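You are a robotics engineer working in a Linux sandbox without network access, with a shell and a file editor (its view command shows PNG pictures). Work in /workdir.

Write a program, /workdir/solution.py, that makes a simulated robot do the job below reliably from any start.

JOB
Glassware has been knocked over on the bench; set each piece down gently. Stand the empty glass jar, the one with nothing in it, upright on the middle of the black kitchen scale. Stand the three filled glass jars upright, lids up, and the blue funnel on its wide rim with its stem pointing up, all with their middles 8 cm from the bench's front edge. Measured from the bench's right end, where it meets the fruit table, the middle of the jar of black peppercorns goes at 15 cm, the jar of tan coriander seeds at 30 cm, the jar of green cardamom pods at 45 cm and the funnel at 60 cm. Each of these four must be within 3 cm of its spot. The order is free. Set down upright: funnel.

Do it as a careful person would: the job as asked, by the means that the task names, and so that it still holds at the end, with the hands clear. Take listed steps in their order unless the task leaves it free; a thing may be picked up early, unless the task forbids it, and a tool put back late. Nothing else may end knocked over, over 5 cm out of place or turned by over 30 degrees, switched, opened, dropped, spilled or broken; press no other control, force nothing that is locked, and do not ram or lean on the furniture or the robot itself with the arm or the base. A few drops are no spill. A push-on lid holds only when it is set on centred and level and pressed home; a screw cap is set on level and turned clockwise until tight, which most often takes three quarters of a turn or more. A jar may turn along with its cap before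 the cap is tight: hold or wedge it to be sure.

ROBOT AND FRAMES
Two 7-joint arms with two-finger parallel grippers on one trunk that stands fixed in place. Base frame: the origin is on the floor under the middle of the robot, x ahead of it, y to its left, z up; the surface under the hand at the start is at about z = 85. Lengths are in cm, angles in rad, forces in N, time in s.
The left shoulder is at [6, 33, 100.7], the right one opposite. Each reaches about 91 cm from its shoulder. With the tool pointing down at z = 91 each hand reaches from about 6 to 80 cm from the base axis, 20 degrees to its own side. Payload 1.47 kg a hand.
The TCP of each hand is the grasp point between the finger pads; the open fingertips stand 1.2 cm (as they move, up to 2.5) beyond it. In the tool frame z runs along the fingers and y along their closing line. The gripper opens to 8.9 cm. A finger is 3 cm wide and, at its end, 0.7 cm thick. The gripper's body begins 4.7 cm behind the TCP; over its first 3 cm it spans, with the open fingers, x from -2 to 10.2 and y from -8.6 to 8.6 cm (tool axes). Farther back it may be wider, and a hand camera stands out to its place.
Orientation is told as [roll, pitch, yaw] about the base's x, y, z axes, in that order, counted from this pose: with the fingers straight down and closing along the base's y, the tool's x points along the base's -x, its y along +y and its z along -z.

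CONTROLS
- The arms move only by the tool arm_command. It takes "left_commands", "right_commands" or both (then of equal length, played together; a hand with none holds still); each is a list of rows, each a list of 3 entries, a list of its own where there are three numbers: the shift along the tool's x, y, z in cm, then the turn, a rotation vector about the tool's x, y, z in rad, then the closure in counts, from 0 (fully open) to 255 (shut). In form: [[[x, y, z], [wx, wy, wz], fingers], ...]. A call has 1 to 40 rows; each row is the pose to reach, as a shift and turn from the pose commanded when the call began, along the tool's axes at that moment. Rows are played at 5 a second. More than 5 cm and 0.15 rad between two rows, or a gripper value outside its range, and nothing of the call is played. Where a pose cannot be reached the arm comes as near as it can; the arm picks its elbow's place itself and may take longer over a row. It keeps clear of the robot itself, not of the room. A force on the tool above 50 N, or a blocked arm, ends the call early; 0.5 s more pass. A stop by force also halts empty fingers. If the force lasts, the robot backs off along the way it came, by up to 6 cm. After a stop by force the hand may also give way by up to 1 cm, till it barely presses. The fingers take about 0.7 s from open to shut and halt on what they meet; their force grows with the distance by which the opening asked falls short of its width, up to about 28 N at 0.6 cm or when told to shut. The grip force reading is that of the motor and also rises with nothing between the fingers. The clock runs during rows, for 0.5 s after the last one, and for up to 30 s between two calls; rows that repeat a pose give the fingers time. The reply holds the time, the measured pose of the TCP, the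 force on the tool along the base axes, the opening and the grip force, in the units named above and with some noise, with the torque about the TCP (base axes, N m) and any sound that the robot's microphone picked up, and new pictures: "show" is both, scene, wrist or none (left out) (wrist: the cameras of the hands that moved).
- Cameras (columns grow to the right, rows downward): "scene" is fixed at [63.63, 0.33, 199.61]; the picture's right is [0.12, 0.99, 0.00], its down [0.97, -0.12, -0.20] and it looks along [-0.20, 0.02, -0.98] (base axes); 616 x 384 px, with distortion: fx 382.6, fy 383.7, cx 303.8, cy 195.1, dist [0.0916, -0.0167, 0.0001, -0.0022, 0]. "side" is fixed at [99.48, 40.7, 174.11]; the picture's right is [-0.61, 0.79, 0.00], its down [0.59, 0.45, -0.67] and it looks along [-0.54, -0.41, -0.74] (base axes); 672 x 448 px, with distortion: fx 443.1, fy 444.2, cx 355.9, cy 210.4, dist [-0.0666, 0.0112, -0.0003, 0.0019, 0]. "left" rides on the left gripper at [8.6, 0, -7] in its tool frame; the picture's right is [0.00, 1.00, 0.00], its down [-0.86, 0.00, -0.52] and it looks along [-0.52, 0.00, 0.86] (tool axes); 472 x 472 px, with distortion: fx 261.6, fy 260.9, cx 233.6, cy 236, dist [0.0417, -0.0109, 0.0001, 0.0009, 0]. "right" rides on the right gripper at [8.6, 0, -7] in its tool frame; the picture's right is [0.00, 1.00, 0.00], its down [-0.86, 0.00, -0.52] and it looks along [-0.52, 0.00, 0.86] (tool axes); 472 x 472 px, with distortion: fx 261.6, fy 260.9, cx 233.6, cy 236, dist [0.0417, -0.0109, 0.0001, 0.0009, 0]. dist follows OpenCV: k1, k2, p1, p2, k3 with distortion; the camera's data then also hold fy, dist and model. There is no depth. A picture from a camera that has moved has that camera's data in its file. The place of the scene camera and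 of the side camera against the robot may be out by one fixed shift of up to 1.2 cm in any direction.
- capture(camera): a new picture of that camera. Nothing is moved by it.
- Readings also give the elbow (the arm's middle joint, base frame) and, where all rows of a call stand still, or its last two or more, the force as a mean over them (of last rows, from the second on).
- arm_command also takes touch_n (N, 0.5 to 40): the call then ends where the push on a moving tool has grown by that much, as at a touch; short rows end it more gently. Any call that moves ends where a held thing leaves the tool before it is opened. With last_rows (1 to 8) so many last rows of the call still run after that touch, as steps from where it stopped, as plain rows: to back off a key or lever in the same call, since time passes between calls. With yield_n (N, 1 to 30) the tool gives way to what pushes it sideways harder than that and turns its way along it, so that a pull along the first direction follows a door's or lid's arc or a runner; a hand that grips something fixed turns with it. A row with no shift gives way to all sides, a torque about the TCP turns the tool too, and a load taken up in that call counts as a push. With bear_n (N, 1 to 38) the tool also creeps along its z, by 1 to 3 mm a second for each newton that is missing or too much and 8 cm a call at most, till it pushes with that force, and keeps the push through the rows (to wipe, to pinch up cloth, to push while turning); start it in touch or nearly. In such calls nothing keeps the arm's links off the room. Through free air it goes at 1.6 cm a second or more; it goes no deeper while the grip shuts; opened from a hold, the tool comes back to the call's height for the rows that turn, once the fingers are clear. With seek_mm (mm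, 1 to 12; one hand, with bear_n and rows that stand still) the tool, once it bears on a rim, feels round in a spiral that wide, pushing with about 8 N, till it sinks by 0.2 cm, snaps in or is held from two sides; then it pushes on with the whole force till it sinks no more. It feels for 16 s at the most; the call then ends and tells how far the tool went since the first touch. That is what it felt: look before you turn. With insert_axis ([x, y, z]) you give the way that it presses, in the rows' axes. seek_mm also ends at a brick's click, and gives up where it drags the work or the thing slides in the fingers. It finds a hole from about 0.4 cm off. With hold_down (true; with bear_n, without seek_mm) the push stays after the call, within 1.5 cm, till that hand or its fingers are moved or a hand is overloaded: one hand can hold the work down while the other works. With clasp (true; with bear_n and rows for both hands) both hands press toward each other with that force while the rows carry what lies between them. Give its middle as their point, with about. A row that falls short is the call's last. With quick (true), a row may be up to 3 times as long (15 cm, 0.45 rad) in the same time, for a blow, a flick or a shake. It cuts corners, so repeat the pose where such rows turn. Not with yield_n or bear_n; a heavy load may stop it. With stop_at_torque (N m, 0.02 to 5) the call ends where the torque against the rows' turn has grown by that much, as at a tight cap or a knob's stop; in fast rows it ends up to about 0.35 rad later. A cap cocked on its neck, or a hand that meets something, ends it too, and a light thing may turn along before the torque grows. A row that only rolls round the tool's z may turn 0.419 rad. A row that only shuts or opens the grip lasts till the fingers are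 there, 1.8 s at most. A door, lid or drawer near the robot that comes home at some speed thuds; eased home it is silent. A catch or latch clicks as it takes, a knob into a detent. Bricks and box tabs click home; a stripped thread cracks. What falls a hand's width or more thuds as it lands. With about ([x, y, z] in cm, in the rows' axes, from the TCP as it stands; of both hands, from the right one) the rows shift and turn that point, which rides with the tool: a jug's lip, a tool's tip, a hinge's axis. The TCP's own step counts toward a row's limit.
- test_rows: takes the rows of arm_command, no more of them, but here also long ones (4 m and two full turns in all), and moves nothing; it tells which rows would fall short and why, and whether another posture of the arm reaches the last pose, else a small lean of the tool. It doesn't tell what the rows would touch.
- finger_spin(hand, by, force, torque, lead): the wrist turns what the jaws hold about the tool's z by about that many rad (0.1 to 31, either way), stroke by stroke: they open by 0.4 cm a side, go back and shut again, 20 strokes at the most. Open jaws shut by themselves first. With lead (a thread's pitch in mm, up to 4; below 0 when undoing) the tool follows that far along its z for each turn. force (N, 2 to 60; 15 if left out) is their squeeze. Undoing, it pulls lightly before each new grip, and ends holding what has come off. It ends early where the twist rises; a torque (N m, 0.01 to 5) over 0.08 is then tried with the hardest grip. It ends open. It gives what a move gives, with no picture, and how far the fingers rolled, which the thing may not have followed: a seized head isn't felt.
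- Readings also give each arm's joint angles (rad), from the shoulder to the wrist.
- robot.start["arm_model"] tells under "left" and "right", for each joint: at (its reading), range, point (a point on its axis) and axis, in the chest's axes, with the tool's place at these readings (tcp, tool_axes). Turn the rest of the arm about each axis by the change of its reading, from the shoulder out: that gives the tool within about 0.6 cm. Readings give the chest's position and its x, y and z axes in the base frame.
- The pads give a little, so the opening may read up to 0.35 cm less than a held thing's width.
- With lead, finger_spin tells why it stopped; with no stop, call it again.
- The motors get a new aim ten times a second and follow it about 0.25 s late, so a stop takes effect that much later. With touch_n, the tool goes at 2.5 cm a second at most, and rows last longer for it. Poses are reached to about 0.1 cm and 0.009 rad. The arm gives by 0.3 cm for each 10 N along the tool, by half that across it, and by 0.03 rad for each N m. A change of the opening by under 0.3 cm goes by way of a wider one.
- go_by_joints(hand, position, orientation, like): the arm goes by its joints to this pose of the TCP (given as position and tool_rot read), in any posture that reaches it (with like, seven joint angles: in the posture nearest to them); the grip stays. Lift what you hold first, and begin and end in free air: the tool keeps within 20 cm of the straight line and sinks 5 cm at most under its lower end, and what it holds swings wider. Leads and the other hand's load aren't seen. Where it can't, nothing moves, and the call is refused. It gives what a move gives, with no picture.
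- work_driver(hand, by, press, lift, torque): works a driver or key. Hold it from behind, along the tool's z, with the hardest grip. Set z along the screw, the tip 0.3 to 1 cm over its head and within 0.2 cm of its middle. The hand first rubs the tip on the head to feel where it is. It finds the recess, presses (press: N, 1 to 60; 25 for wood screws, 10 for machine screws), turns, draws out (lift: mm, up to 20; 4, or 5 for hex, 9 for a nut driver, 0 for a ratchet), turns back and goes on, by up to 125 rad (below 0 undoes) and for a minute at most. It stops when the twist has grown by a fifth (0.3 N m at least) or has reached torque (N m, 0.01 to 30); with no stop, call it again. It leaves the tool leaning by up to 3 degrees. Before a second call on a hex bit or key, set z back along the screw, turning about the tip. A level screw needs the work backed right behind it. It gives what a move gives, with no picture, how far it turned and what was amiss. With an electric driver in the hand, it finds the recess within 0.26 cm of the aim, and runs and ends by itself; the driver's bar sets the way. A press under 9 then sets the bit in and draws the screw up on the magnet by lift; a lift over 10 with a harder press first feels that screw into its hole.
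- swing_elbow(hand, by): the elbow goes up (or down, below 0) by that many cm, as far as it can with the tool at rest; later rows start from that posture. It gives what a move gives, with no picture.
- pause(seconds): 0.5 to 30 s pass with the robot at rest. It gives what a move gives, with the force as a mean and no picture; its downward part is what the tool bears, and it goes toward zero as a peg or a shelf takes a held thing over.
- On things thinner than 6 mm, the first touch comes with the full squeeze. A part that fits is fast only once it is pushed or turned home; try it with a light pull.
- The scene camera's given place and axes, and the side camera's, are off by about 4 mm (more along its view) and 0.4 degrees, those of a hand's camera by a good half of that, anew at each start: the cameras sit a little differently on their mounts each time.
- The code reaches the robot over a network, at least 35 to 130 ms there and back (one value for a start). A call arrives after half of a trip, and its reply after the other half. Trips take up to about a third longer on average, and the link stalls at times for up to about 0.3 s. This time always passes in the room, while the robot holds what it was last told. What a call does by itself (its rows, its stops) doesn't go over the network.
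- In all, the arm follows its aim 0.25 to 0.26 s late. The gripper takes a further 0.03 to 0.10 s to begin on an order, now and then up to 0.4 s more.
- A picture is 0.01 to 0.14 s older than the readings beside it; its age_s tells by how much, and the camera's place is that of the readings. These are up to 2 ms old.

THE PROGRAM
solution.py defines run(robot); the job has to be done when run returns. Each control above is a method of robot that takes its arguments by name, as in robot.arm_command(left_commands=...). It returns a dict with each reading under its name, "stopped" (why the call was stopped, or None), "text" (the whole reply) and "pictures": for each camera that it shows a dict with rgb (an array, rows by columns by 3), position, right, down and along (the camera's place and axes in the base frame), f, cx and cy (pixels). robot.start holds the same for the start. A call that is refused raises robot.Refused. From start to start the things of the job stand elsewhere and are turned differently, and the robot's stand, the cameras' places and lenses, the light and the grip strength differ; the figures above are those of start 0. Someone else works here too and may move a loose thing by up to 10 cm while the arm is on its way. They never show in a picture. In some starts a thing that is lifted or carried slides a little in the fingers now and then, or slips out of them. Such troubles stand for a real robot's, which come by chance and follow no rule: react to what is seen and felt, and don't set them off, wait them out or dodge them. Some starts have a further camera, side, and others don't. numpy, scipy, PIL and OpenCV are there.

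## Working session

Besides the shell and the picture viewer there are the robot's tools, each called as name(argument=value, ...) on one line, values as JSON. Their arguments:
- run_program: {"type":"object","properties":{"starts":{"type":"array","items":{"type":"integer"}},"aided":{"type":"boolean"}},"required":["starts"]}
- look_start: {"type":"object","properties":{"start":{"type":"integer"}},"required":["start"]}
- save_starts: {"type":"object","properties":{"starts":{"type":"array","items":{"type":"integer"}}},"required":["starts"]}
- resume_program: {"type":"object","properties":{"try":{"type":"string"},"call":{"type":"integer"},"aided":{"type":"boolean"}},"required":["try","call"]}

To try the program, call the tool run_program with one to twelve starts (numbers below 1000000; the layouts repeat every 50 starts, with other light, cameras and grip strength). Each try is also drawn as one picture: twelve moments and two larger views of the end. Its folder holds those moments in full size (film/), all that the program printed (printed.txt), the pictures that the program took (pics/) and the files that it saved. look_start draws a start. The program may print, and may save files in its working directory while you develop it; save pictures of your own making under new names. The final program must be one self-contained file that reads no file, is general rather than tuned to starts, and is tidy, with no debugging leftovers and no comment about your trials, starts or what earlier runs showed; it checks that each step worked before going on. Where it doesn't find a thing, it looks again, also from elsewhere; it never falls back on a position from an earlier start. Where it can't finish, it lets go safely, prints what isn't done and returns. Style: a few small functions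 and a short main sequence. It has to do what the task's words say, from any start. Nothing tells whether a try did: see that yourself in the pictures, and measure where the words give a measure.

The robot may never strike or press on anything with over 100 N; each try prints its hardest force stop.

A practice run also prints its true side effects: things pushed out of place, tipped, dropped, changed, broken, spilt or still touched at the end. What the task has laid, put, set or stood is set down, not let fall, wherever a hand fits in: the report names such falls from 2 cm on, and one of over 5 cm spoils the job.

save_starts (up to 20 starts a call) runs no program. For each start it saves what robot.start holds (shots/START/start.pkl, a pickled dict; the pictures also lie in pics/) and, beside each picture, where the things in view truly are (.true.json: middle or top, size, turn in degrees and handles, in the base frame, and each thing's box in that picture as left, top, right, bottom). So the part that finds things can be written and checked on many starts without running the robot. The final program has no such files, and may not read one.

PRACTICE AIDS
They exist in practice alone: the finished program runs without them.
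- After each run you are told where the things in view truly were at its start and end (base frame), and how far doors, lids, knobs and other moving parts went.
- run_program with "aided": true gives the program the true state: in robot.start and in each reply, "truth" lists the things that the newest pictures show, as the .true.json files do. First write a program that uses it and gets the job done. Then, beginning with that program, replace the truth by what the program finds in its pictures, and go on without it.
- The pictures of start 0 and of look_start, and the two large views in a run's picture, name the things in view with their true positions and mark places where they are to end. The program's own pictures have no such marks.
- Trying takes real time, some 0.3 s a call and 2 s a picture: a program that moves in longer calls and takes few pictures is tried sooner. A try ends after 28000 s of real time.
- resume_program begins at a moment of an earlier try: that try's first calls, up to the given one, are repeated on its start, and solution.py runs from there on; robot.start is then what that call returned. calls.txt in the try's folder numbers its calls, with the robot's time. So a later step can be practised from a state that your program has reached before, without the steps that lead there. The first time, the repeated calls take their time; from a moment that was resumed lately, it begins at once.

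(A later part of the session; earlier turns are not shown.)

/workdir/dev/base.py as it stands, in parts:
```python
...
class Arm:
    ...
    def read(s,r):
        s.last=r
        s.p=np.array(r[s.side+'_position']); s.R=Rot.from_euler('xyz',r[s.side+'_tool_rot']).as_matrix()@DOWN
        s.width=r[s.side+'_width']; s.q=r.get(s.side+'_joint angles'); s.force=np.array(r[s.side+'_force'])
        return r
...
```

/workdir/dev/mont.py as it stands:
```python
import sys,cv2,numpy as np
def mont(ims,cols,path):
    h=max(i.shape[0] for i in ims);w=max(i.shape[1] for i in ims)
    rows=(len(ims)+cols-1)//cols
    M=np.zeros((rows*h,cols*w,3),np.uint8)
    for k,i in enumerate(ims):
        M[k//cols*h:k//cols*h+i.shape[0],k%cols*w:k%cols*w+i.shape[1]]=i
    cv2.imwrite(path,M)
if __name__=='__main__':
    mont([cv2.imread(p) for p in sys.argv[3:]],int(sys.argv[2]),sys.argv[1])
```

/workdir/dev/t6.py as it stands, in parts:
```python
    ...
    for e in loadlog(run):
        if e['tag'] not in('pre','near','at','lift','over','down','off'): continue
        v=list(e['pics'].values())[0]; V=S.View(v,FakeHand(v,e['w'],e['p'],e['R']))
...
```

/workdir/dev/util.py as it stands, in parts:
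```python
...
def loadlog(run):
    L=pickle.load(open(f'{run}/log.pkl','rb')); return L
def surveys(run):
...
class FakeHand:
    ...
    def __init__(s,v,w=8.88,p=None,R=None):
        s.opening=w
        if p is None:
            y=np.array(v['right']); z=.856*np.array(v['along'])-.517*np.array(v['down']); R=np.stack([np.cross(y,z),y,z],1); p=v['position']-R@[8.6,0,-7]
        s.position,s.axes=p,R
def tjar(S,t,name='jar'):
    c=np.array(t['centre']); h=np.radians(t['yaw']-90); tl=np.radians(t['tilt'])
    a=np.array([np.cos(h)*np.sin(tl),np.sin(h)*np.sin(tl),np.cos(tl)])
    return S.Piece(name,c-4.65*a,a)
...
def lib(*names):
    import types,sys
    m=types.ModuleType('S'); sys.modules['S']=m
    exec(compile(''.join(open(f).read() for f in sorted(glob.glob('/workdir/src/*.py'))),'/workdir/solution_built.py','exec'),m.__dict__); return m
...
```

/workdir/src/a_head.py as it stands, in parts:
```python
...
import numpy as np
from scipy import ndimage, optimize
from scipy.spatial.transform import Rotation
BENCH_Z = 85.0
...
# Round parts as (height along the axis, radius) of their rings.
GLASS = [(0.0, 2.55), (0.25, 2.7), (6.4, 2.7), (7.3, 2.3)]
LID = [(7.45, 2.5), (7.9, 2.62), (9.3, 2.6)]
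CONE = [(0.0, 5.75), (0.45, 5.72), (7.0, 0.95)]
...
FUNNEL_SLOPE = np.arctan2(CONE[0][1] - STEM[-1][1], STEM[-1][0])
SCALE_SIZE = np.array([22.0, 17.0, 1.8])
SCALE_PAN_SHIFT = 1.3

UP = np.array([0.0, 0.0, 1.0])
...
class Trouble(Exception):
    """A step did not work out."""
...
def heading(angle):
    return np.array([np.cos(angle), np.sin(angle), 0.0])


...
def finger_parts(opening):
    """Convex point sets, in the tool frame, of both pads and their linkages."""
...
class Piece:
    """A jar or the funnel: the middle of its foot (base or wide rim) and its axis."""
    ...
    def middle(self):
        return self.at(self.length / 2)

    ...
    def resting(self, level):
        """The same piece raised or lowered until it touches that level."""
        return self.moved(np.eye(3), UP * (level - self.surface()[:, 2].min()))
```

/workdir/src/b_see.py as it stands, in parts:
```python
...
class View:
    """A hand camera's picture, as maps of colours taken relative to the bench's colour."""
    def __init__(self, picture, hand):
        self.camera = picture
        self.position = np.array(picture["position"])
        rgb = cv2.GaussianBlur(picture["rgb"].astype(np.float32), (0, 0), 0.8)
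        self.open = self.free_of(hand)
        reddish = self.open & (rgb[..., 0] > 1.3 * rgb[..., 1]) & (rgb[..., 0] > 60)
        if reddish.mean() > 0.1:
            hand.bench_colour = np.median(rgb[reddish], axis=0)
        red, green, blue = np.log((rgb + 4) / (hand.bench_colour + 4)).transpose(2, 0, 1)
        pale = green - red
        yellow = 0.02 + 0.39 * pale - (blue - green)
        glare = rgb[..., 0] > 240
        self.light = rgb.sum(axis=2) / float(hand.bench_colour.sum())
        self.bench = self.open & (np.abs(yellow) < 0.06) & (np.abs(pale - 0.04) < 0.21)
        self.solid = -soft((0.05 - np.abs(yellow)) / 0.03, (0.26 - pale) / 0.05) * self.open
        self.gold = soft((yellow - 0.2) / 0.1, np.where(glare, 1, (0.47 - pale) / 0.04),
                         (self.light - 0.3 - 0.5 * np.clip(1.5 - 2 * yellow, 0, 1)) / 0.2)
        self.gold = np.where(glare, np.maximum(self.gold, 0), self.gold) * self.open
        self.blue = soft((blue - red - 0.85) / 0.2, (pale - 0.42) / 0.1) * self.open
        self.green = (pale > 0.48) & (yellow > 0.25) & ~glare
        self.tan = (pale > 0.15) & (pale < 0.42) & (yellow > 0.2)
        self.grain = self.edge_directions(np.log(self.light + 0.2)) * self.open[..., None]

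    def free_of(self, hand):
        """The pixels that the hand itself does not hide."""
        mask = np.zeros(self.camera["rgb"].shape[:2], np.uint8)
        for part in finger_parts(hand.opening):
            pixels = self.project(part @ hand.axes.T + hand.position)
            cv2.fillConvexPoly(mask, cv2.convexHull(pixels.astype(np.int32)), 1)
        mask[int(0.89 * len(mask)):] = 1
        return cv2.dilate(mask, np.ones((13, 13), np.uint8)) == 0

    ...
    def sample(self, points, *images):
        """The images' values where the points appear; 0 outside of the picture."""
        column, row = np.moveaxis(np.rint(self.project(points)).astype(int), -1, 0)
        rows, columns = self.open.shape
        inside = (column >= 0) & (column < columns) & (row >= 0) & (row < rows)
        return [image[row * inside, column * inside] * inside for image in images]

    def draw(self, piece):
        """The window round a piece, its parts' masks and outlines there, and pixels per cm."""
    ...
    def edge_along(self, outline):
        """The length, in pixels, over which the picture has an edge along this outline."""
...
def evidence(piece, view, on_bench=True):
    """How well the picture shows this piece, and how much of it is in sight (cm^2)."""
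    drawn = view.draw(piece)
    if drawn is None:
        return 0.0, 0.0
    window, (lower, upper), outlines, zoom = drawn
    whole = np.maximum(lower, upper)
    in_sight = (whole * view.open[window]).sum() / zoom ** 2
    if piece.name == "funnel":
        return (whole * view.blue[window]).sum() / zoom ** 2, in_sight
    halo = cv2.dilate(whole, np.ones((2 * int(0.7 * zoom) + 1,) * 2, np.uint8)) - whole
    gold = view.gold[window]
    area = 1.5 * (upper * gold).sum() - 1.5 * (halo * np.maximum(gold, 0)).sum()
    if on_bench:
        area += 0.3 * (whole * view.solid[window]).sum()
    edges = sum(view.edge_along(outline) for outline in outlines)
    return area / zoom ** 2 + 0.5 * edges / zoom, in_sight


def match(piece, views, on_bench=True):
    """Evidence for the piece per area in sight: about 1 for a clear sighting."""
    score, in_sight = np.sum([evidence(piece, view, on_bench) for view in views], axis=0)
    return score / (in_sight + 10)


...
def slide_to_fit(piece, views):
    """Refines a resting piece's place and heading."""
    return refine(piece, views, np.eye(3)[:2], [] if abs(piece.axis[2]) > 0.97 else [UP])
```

View /workdir/out/a.png

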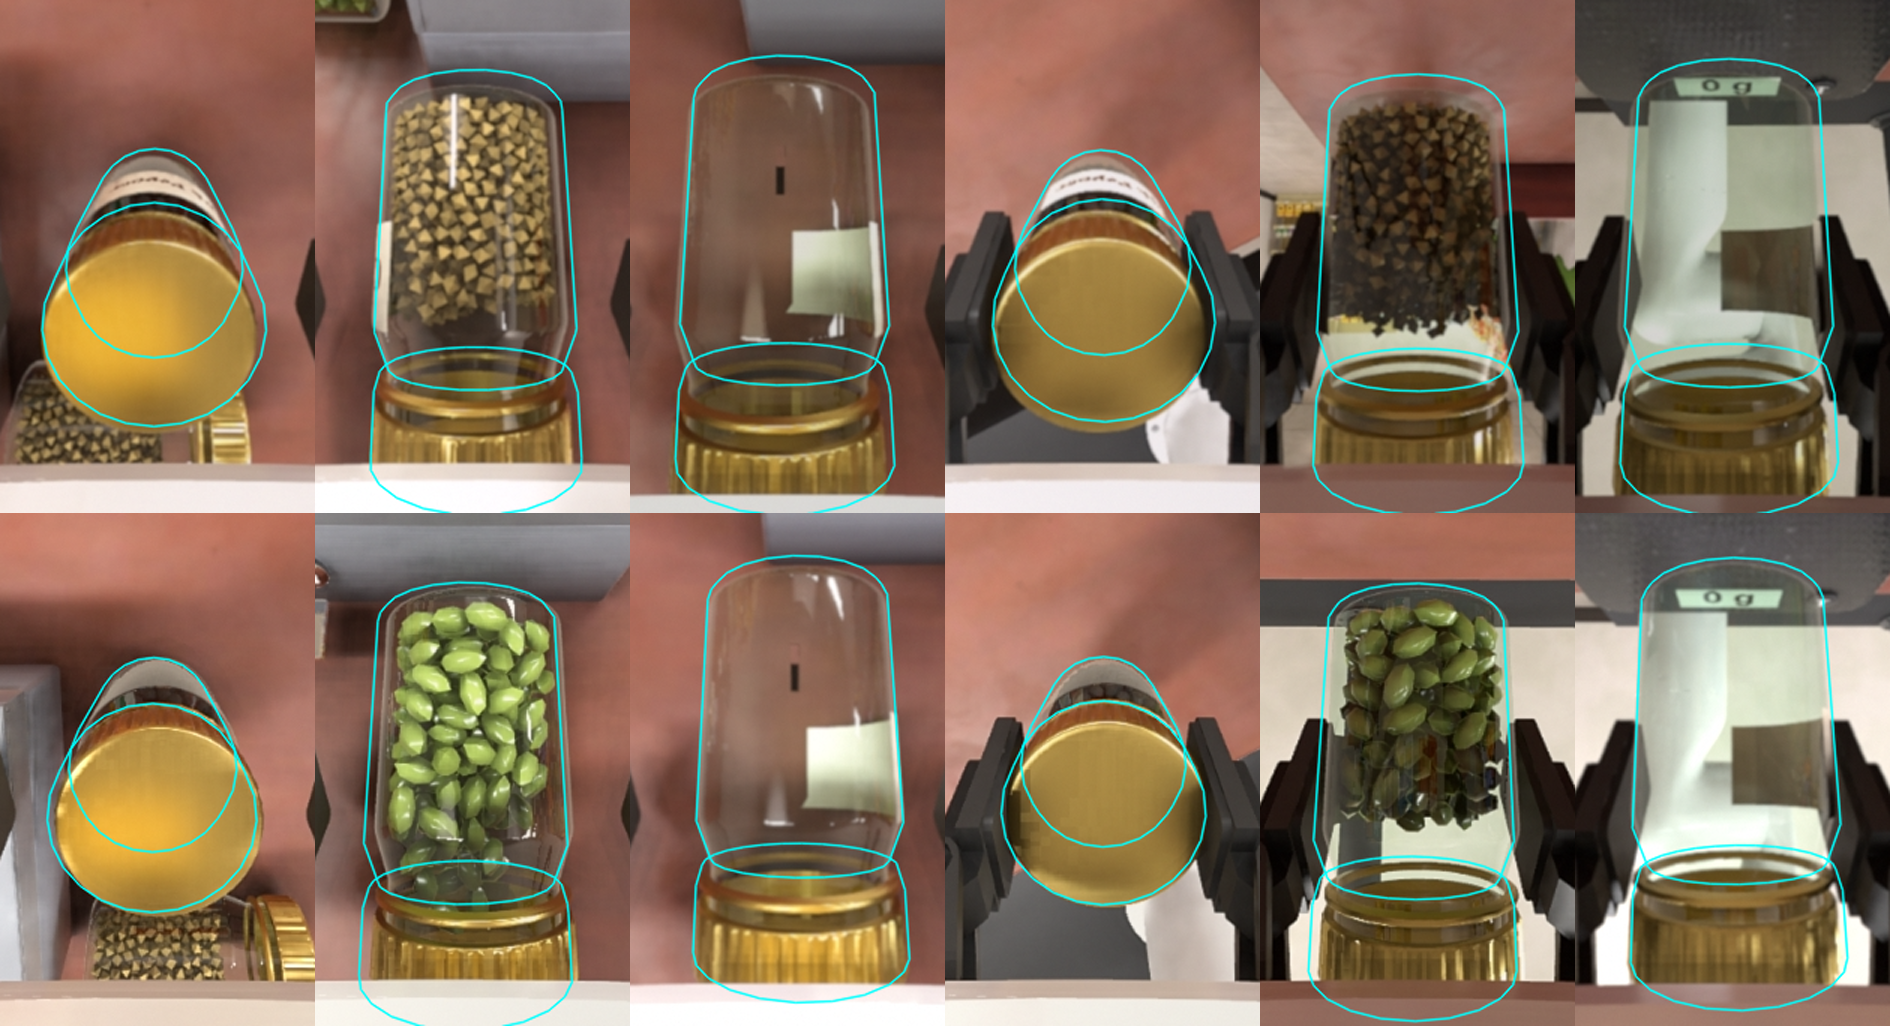

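```bash
cd /workdir; python3 - <<'E'
import re
s=open('src/b_see.py').read()
s=s.replace('''        for part in finger_parts(hand.opening):
''','''        for part in [] if hand.holding else finger_parts(hand.opening):
''')
open('src/b_see.py','w').write(s)
s=open('dev/util.py').read()
s=s.replace("s.opening=w\n","s.opening=w; s.holding=w<6\n")
open('dev/util.py','w').write(s)
E
cat > dev/t8.py <<'E'
from util import *
from scipy.optimize import minimize
S=lib(); D=[]
for run in sorted(glob.glob('runs/006_*')):
    for e in loadlog(run):
        if e['tag'] not in('near','at','lift','over','off'): continue
        v=list(e['pics'].values())[0]; V=S.View(v,FakeHand(v,e['w'],e['p'],e['R']))
        T=tjar(S,min([t for t in e['truth'] if t['name']=='glass spice jar'],key=lambda t:np.linalg.norm(t['centre']-e['p'])))
        if np.linalg.norm(T.middle-e['p'])>(4.5 if e['tag'] in('lift','over','down') else 14) or e['w']<3: continue
        if e['tag']=='off' and not T.upright: continue
        D.append((V,T))
def setm(x):
    S.GLASS=[(x[0],x[1]),(x[0]+.3,x[2]),(x[3],x[2]),(x[4],x[5]-.15)]; S.LID=[(x[4],x[5]),(x[6],x[7]),(x[8],x[7])]
def c(x):
    setm(x); return -sum(S.evidence(T,V,False)[0] for V,T in D)/len(D)
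x=np.array([.2,2.3,2.63,6.4,7.6,2.4,8.1,2.55,9.4])
for k in range(2):
    x=minimize(c,x,method='Nelder-Mead',options=dict(initial_simplex=np.vstack([x,x+np.eye(9)*.12]),maxfev=250)).x; print(x,c(x))
E
time python3 dev/t8.py
```

```text
[0.04 2.43 2.6  6.12 7.75 2.56 8.18 2.53 9.54] -31.21198967189729
[0.04 2.43 2.6  6.12 7.75 2.56 8.18 2.53 9.54] -31.212110772116194
real	0m58.706s
user	0m56.874s
sys	0m1.286s
```

```bash
cd /workdir; python3 - <<'E'
s=open('src/a_head.py').read()
s=s.replace('''GLASS = [(0.0, 2.55), (0.25, 2.7), (6.4, 2.7), (7.3, 2.3)]
LID = [(7.45, 2.5), (7.9, 2.62), (9.3, 2.6)]''','''GLASS = [(0.05, 2.42), (0.35, 2.62), (6.3, 2.62), (7.7, 2.25)]
LID = [(7.72, 2.45), (8.18, 2.54), (9.5, 2.54)]''')
open('src/a_head.py','w').write(s)
s=open('src/b_see.py').read()
s=s.replace('''    area = 1.5 * (upper * gold).sum() - 1.5 * (halo * np.maximum(gold, 0)).sum()
    if on_bench:
        area += 0.3 * (whole * view.solid[window]).sum()
    edges = sum(view.edge_along(outline) for outline in outlines)
    return area / zoom ** 2 + 0.5 * edges / zoom, in_sight
''','''    area = 1.5 * (upper * gold).sum() - 1.5 * (halo * np.maximum(gold, 0)).sum()
    edges = sum(view.edge_along(outline) for outline in outlines)
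    if not on_bench:
        zoom = 25
        return KA * (upper * gold).sum() / zoom ** 2 + edges / zoom, in_sight
    area += 0.3 * (whole * view.solid[window]).sum()
    return area / zoom ** 2 + 0.5 * edges / zoom, in_sight
''')
open('src/b_see.py','w').write(s)
s=open('dev/t6.py').read()
s=s.replace("S=lib();","S=lib(); import sys; S.KA=float(sys.argv[1]);").replace("if e['tag'] not in('pre','near','at','lift','over','down','off')","if e['tag'] not in sys.argv[2:]")
open('dev/t6.py','w').write(s)
E
python3 dev/t6.py 0.3 pre near at off; python3 dev/t6.py 1 lift over;  python3 dev/t6.py 0.3 lift over
```

```text
pre-top 8 mean [0.15 0.12 0.   0.   1.65] max [0.33 0.26 0.   0.   1.7 ] minmatch 1.59
near-top 8 mean [0.09 0.12 0.   0.   1.57] max [0.3  0.18 0.   0.   1.61] minmatch 1.53
at-top 8 mean [0.11 0.12 0.   0.   1.42] max [0.28 0.18 0.   0.   1.48] minmatch 1.34
off-top 7 mean [0.08 0.16 0.   0.   1.56] max [0.19 0.37 0.   0.   1.61] minmatch 1.52
pre 25 mean [0.16 0.15 0.   0.42 0.72] max [0.35 0.28 0.   1.62 0.76] minmatch 0.68
near 24 mean [0.23 0.13 0.   0.4  0.69] max [1.86 0.29 0.   1.81 0.74] minmatch 0.23
at 24 mean [0.16 0.16 0.   0.47 0.56] max [0.34 0.33 0.   1.62 0.63] minmatch 0.44
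off 19 mean [0.25 0.16 0.   0.   0.66] max [0.88 0.65 0.   0.   0.71] minmatch 0.55
2
lift-top 7 mean [0.21 0.13 0.31 3.24 0.67] max [0.61 0.3  0.7  7.94 0.74] minmatch 0.58
over-top 7 mean [0.13 0.15 0.19 1.29 0.7 ] max [0.28 0.32 0.39 2.08 0.74] minmatch 0.66
lift 20 mean [0.24 0.14 0.25 3.52 0.4 ] max [1.68 0.58 0.7  9.68 0.57] minmatch 0.14
over 19 mean [0.24 0.2  0.13 3.39 0.45] max [ 0.81  0.76  0.46 10.32  0.5 ] minmatch 0.35
12
lift-top 7 mean [0.12 0.13 0.26 2.73 0.43] max [0.25 0.31 0.53 7.91 0.46] minmatch 0.37
over-top 7 mean [0.11 0.13 0.18 1.19 0.45] max [0.26 0.24 0.34 1.81 0.48] minmatch 0.43
lift 20 mean [0.35 0.2  0.32 3.1  0.33] max [ 1.71  1.4   0.84 10.63  0.47] minmatch 0.15
over 19 mean [0.29 0.18 0.25 3.7  0.38] max [ 1.07  0.75  1.46 11.83  0.46] minmatch 0.24
14
```

```bash
cd /workdir; cat > dev/t9.py <<'E'
from util import *
S=lib(); ims=[]
for run in sorted(glob.glob('runs/006_*')):
    sv=surveys(run)[0]; V=[S.View(v,FakeHand(v)) for v in sv['views'] if v['cam']!='scene']
    B=[t for t in sv['truth'] if t['name']=='packing bench'][0]['top']; fx,ey=B[0]-13,B[1]-102
    ys=ey+np.arange(-4,4.1,.5); P=np.stack(np.broadcast_arrays(np.arange(fx+3,fx+45)[:,None],ys[None],85.),-1)
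    print(run,fx,ey)
    for v in V:
        b,l,o=v.sample(P,v.bench,v.light,v.open)
        if o.sum(0).min()>5 and run[-1] in '48': print('   y%4.0f'%v.position[1],''.join('%3d'%x for x in 9*b.sum(0)/o.sum(0)),'|',''.join('%3d'%x for x in 20*(l*o).sum(0)/o.sum(0)))
    xs=fx+np.arange(-2,2.1,.25); P=np.stack(np.broadcast_arrays(xs[None],np.arange(-40,60)[:,None],85.),-1)
    b,o=np.sum([v.sample(P,v.bench,v.open) for v in V],0); print('   front',''.join('%3d'%x for x in 9*b.sum(0)/o.sum(0)))
E
python3 dev/t9.py
```

```text
runs/006_start1 27.0 -52.0
   front   0  0  0  0  0  0  1  2  7  8  7  7  7  7  7  7  7
runs/006_start12 22.0 -52.0
   front   0  0  0  0  0  0  0  3  8  8  7  7  7  7  7  7  7
runs/006_start16 27.0 -57.0
   front   0  0  0  0  0  0  0  0  1  4  7  7  7  7  7  7  7
runs/006_start18 22.0 -42.0
   y -42   6  6  4  5  4  5  9  9  8  9  9  9  9  9  8  9  9 |  10 10 10 10  9 12 24 25 14 11 14 14 15 16 16 17 18
   y -36   9  9  8  7  9  9  7  3  2  9  8  9  9  8  9  9  9 |  13 13 13 14 26 27 16 12  7 10 14 15 16 16 17 18 19
   y -13   0  0  0  0  0  0  0  0  0  0  8  6  7  8  9  8  8 |   7  7  7  7  6  6  6  5  4  3  9 11 11 12 13 14 15
   front   0  0  0  0  0  0  0  2  6  7  7  7  7  7  7  7  7
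runs/006_start2 22.0 -57.0
   front   0  0  0  0  0  0  2  2  7  7  8  8  7  7  7  7  7
runs/006_start4 22.0 -57.0
   y -42   4  7  8  5  0  0  0  0  0  0  9  9  9  9  9  9  9 |  10 18 25 23  9  8  7  7  5  5 10 12 12 13 14 15 17
   y -36   9  3  0  0  0  0  0  0  0  0  8  9  8  9  9  9  9 |  25 16  7  7  7  6  5  5  3  3  9 11 12 13 14 16 17
   front   0  0  0  0  0  0  0  2  6  7  8  8  8  7  7  6  7
runs/006_start7 22.0 -52.0
   front   0  0  0  0  0  0  0  4  7  7  7  7  7  7  7  7  7
runs/006_start9 22.0 -47.0
   front   0  0  0  0  0  0  1  3  6  7  7  7  7  7  7  7  7
```

```bash
cd /workdir; cat > src/c_find.py <<'E'

# ---------------------------------------------------------------- what is on the bench

GRID = np.moveaxis(np.mgrid[10:105, -80:80, 0:20], 0, -1) + UP * (BENCH_Z + 0.5)
PLAN_STEP = 0.25
PLAN = np.moveaxis(np.mgrid[10:80:PLAN_STEP, -75:65:PLAN_STEP, 0:1], 0, -1)[:, :, 0]


def count_views(views, points, *maps):
    """For each of the named maps, its sum over the views at these points."""
    return np.sum([view.sample(points, *(getattr(view, name) for name in maps))
                   for view in views], axis=0, dtype=np.float32)


@dataclass
class Bench:
    """The bench's front right corner, and the directions into it and along its front edge."""
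    corner: np.ndarray
    inward: np.ndarray
    along: np.ndarray

    def measure(self, points):
        return (points - self.corner) @ self.inward, (points - self.corner) @ self.along

    def point(self, from_front, from_end):
        return self.corner + from_front * self.inward + from_end * self.along


def find_bench(views):
    """Fits the front edge, and the right end at the foot of the fruit table's rim."""
    wood, seen = count_views(views, PLAN + UP * BENCH_Z, "bench", "open")
    bare = ndimage.median_filter((seen > 0) & (wood > 0.7 * seen), 3)
    bare = ndimage.binary_opening(bare, np.ones((14, 14)))
    columns = np.flatnonzero(bare.any(axis=0))[::4]
    if len(columns) < 50:
        raise Trouble("the bench is not in sight")
    front = PLAN[bare.argmax(axis=0)[columns], columns]
    slope, offset = stats.siegelslopes(front[:, 0], front[:, 1])
    inward, along = heading(-np.arctan(slope)), heading(np.pi / 2 - np.arctan(slope))
    rows = np.flatnonzero(bare.any(axis=1))[::4]
    end = PLAN[rows, bare.argmax(axis=1)[rows]] @ along
    if (np.mean(np.abs(front[:, 0] - slope * front[:, 1] - offset) < 1) < 0.5
            or np.mean(np.abs(end - np.median(end)) < 1) < 0.5):
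        raise Trouble("the bench's edges are not clear")
    corner = (offset - 0.1) * inward[0] * inward + (np.median(end) - RIM_SHADOW) * along
    return Bench(corner + UP * BENCH_Z, inward, along)


@dataclass
class Scale:
    """The middle of the scale's top, and its long axis, pointing away from the display."""
    top: np.ndarray
    axis: np.ndarray

    def covers(self, points, margin=0.0):
        offsets = (points - self.top) @ np.array([self.axis, np.cross(UP, self.axis)]).T
        return (np.abs(offsets) < SCALE_SIZE[:2] / 2 + margin).all(axis=-1)


def find_scale(views, bench):
    """Finds the black rectangle of the scale's size."""
    points = PLAN + UP * (BENCH_Z + SCALE_SIZE[2])
    wood, dark = count_views(views, points, "bench", "dark")
    black = np.where(wood > 0, -1.0, np.where(dark > 0, 1.0, -0.3)).astype(np.float32)
    black[np.minimum(*bench.measure(points)) < 0] = -0.1
    patch = np.moveaxis(np.mgrid[-60:61, -60:61, 0:1], 0, -1)[:, :, 0] * PLAN_STEP
    options = []
    for angle in np.radians(np.arange(-90, 90, 2)):
        shape = Scale(np.zeros(3), heading(angle)).covers(patch).astype(np.float32)
        fit = cv2.filter2D(black, -1, shape / shape.sum(), borderType=cv2.BORDER_CONSTANT)
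        options.append((fit.max(), points[fit > fit.max() - 0.003].mean(axis=0), angle))
    fit, top, angle = max(options, key=lambda option: option[0])
    if fit < 0.6:
        raise Trouble("the scale is not in sight")
    return Scale(top, heading(angle))


def colour_peaks(views, colour, bench):
    """The places over the bench that the views agree to be of this colour, clearest first."""
    points = GRID[:, :, :15]
    total, seen = count_views(views, points, colour, "open")
    agreed = ndimage.gaussian_filter(total / (seen + 1), 0.8)
    peaks = (agreed == ndimage.maximum_filter(agreed, (4, 4, 7))) & (agreed > 0)
    peaks &= np.minimum(*bench.measure(points)) > 0
    return points[peaks][np.argsort(-agreed[peaks])][:40]


def resting_poses(name, point, scale):
    """The ways a piece can rest with its coloured part (lid or cone) over a point."""
    slope, mark = (FUNNEL_SLOPE, 3.0) if name == "funnel" else (0.0, 8.6)
    axes = [heading(a) * np.cos(slope) - UP * np.sin(slope) for a in np.arange(16) * np.pi / 8]
    pieces = [Piece(name, point - mark * axis, axis) for axis in axes + [UP, -UP]]
    return [p.resting(scale.top[2] if scale.covers(p.middle) else BENCH_Z) for p in pieces]


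def sightings(name, views, bench, scale):
    """The distinct pieces of one shape that the views show, clearest first."""
    found = []
    for point in colour_peaks(views, "blue" if name == "funnel" else "gold", bench):
        near = [view for view in views if view.sample(point, view.open)[0]]
        poses = sorted(resting_poses(name, point, scale), key=lambda p: -match(p, near))
        found += [slide_to_fit(pose, views) for pose in poses[:2] if match(pose, near) > 0.15]
    kept = []
    for piece in sorted(found, key=lambda p: -match(p, views)):
        if match(piece, views) > 0.1 and all(
                np.linalg.norm(piece.middle - other.middle) > 4.8 for other in kept):
            kept.append(piece)
    return kept


def contents(jar, views):
    """How much the jar's glass looks like holding pepper, coriander, cardamom or nothing."""
    samples = [np.zeros((1, 3))]
    for view in views:
        drawn = view.draw(jar)
        if drawn is None:
            continue
        window, (glass, lid), _, zoom = drawn
        brush = np.ones((int(1.2 * zoom) | 1,) * 2, np.uint8)
        inside = (cv2.erode(glass, brush) > 0.5) & (cv2.dilate(lid, brush) < 0.5)
        around = (np.maximum(glass, lid) == 0) & view.open[window]
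        if around.any():
            black = view.light[window] < 0.5 * np.median(view.light[window][around])
            maps = np.dstack([black, view.tan[window], view.green[window]])
            samples.append(maps[inside & view.open[window]])
    black, tan, green = np.vstack(samples).mean(axis=0)
    return [black - tan - green, tan - green, 2 * green, 0.15 - black - tan - green]

E
sed -i 's/from scipy import ndimage, optimize/from scipy import ndimage, optimize, stats/; s/^SCALE_PAN_SHIFT = 1.3/SCALE_PAN_SHIFT = 1.3\nRIM_SHADOW = 0.7/' src/a_head.py
python3 - <<'E'
s=open('/workdir/src/b_see.py').read()
s=s.replace("        self.solid =","        self.dark = self.open & ~self.bench & (self.light < 0.75)\n        self.solid =")
s=s.replace("KA * (upper","0.5 * (upper")
s=s.replace("score, in_sight = np.sum([evidence(piece, view, on_bench) for view in views], axis=0)","score, in_sight = sum((np.array(evidence(piece, view, on_bench)) for view in views), np.zeros(2))")
open('/workdir/src/b_see.py','w').write(s)
E
cat > dev/t10.py <<'E'
from util import *
import time,sys
S=lib()
for run in sorted(glob.glob('runs/006_*'))[int(sys.argv[1])::2]:
  for sv in surveys(run):
    t0=time.time()
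    V=[S.View(v,FakeHand(v)) for v in sv['views'] if v['cam']!='scene']
    B=[t for t in sv['truth'] if t['name']=='packing bench'][0]['top']; fx,ey=B[0]-13,B[1]-102
    b=S.find_bench(V); sc=S.find_scale(V,b); t1=time.time()
    print(run,'corner',b.corner[:2]-[fx,ey],b.inward[1].round(3),'scale',sc.top[:2]-[fx+12,ey+80],sc.axis[1].round(2),'%.1fs'%(t1-t0))
    TJ=[tjar(S,t) for t in sv['truth'] if t['name']=='glass spice jar']
    for j in S.sightings('jar',V,b,sc):
        T=min(TJ,key=lambda t:np.linalg.norm(t.middle-j.middle)); e=np.linalg.norm(T.middle-j.middle)
        print('    ','%.2f'%S.match(j,V),j.middle.round(0),'up' if j.upright else 'ly',('err %.1f %.0f'%(e,np.degrees(np.arccos(min(1,T.axis@j.axis))))) if e<5 else 'FALSE',np.array(S.contents(j,V)))
    print('     funnel',[(round(S.match(j,V),2),j.middle,j.axis) for j in S.sightings('funnel',V,b,sc)],'%.1fs'%(time.time()-t1))
E
(python3 dev/t10.py 0 > out/l0.txt 2>&1 & python3 dev/t10.py 1 > out/l1.txt 2>&1; wait); head -60 out/l0.txt | cut -c1-200; grep corner out/l1.txt
```

```text
runs/006_start1 corner [-0.1  0.3] -0.0 scale [-0.12  0.38] 0.0 1.1s
     0.95 [ 94. -14.  88.] ly FALSE [0.   0.   0.   0.15]
     0.95 [94. 25. 88.] ly FALSE [0.   0.   0.   0.15]
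     0.89 [93. 32. 88.] ly FALSE [-0.28  0.28  0.   -0.13]
     0.82 [92. -8. 88.] ly FALSE [0.   0.   0.   0.15]
     0.72 [60. 52. 90.] up FALSE [-0.26  0.26  0.   -0.11]
     0.68 [53.  2. 88.] ly err 0.4 1 [0.   0.   0.   0.15]
     0.68 [ 54. -14.  88.] ly err 0.4 0 [-0.9  -0.81  1.71 -0.75]
     0.62 [ 62. -25.  88.] ly err 0.5 0 [-0.71  0.75  0.   -0.63]
     0.58 [59. 57. 90.] ly FALSE [-0.28  0.29  0.   -0.15]
     0.55 [84. 46. 88.] ly FALSE [-0.14  0.14  0.    0.01]
     0.54 [86. 32. 90.] up FALSE [0.   0.   0.   0.15]
     0.42 [92.  8. 88.] ly FALSE [0.   0.   0.   0.15]
     0.41 [ 97. -40.  88.] ly FALSE [0.   0.   0.   0.15]
     0.41 [ 62. -18.  88.] ly FALSE [0.02 0.   0.   0.13]
     0.34 [ 85. -18.  90.] up FALSE [0.   0.   0.   0.15]
     0.34 [ 87. -13.  90.] up FALSE [0.05 0.   0.04 0.03]
     0.30 [ 73. -22.  88.] ly FALSE [-0.09  0.15  0.   -0.05]
     0.28 [92. 18. 90.] up FALSE [-0.12  0.    0.11  0.03]
     0.23 [89. -0. 88.] ly FALSE [-0.19  0.09  0.11 -0.04]
     funnel [(np.float64(0.58), array([70.89, 13.51, 87.9 ]), array([-0.58, -0.72, -0.38]))] 7.8s
runs/006_start1 corner [ 0.75 -0.02] 0.007 scale [-0.12  0.38] 0.0 1.1s
     1.11 [40. 28. 92.] up err 0.2 0 [0.   0.   0.   0.15]
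     0.96 [94. 25. 88.] ly FALSE [0.   0.   0.   0.15]
     0.91 [ 92. -15.  88.] ly FALSE [0.   0.   0.   0.15]
     0.86 [ 35. -22.  90.] up err 0.4 0 [-0.96  0.98  0.   -0.85]
     0.83 [ 33. -36.  90.] ly err 2.0 180 [-0.18  0.18  0.   -0.03]
     0.81 [92. -6. 88.] ly FALSE [0.   0.   0.   0.15]
     0.71 [59. 53. 90.] up FALSE [-0.24  0.25  0.   -0.11]
     0.66 [86. 28. 90.] up FALSE [-0.02  0.02  0.    0.13]
     0.64 [60. 58. 90.] ly FALSE [-0.32  0.33  0.   -0.19]
     0.53 [84. 46. 88.] ly FALSE [-0.13  0.13  0.    0.02]
     0.46 [92.  8. 88.] ly FALSE [0.   0.   0.   0.15]
     0.35 [ 87. -13.  90.] up FALSE [-0.    0.    0.04  0.08]
     0.33 [ 94. -39.  88.] ly FALSE [0.   0.   0.   0.15]
     0.32 [29. -6. 88.] ly FALSE [ 0.02  0.25  0.   -0.38]
     0.28 [92. 18. 90.] up FALSE [-0.12  0.01  0.11  0.03]
     0.24 [89. -0. 88.] ly FALSE [-0.2   0.08  0.13 -0.05]
     funnel [(np.float64(0.58), array([70.92, 13.48, 87.9 ]), array([-0.57, -0.73, -0.38])), (np.float64(0.39), array([77.68, 14.2 , 87.91]), array([ 0.91, -0.18, -0.38]))] 6.2s
runs/006_start16 corner [0.4  0.05] -0.0 scale [0.25 0.5 ] 0.0 1.0s
     1.00 [ 72. -32.  90.] up err 0.1 0 [ 0.67  0.06  0.   -0.64]
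     0.95 [ 92. -20.  88.] ly FALSE [0.   0.   0.   0.15]
     0.91 [ 95. -14.  88.] ly FALSE [0.   0.   0.   0.15]
     0.91 [93. 20. 88.] ly FALSE [-0.27  0.27  0.   -0.12]
     0.74 [53. -3. 88.] ly err 0.2 1 [-0.01  0.01  0.    0.14]
     0.70 [65. 47. 90.] up FALSE [-0.06  0.06  0.    0.09]
     0.70 [ 54. -19.  88.] ly err 0.1 1 [-0.92 -0.83  1.75 -0.77]
     0.65 [ 62. -30.  88.] ly err 0.1 0 [-0.78  0.78  0.   -0.63]
     0.61 [60. 48. 90.] up FALSE [-0.17  0.17  0.   -0.02]
     0.59 [86. 24. 90.] up FALSE [0.   0.   0.   0.15]
     0.59 [85. 41. 88.] ly FALSE [-0.12  0.12  0.    0.03]
     0.45 [61. 55. 88.] ly FALSE [-0.45  0.46  0.   -0.33]
     0.43 [ 85. -23.  90.] up FALSE [0.01 0.   0.   0.14]
     0.40 [ 87. -18.  90.] up FALSE [-0.02 -0.01  0.05  0.1 ]
     0.34 [ 95. -44.  88.] ly FALSE [0.   0.   0.   0.15]
     0.33 [90. -7. 90.] up FALSE [-0.44  0.13  0.3  -0.29]
     0.33 [92. 11. 90.] up FALSE [-0.05  0.03  0.02  0.1 ]
     funnel [(np.float64(0.78), array([72.87, 14.56, 87.9 ]), array([-0.2 ,  0.9 , -0.38]))] 6.6s
runs/006_start16 corner [ 0.98 -0.06] 0.005 scale [0.25 0.5 ] 0.0 1.0s
     1.21 [ 35. -42.  90.] up err 0.1 0 [ 0.19  0.12  0.   -0.29]
runs/006_start12 corner [ 0.02 -0.45] -0.0 scale [-0.25  0.38] 0.0 1.1s
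```

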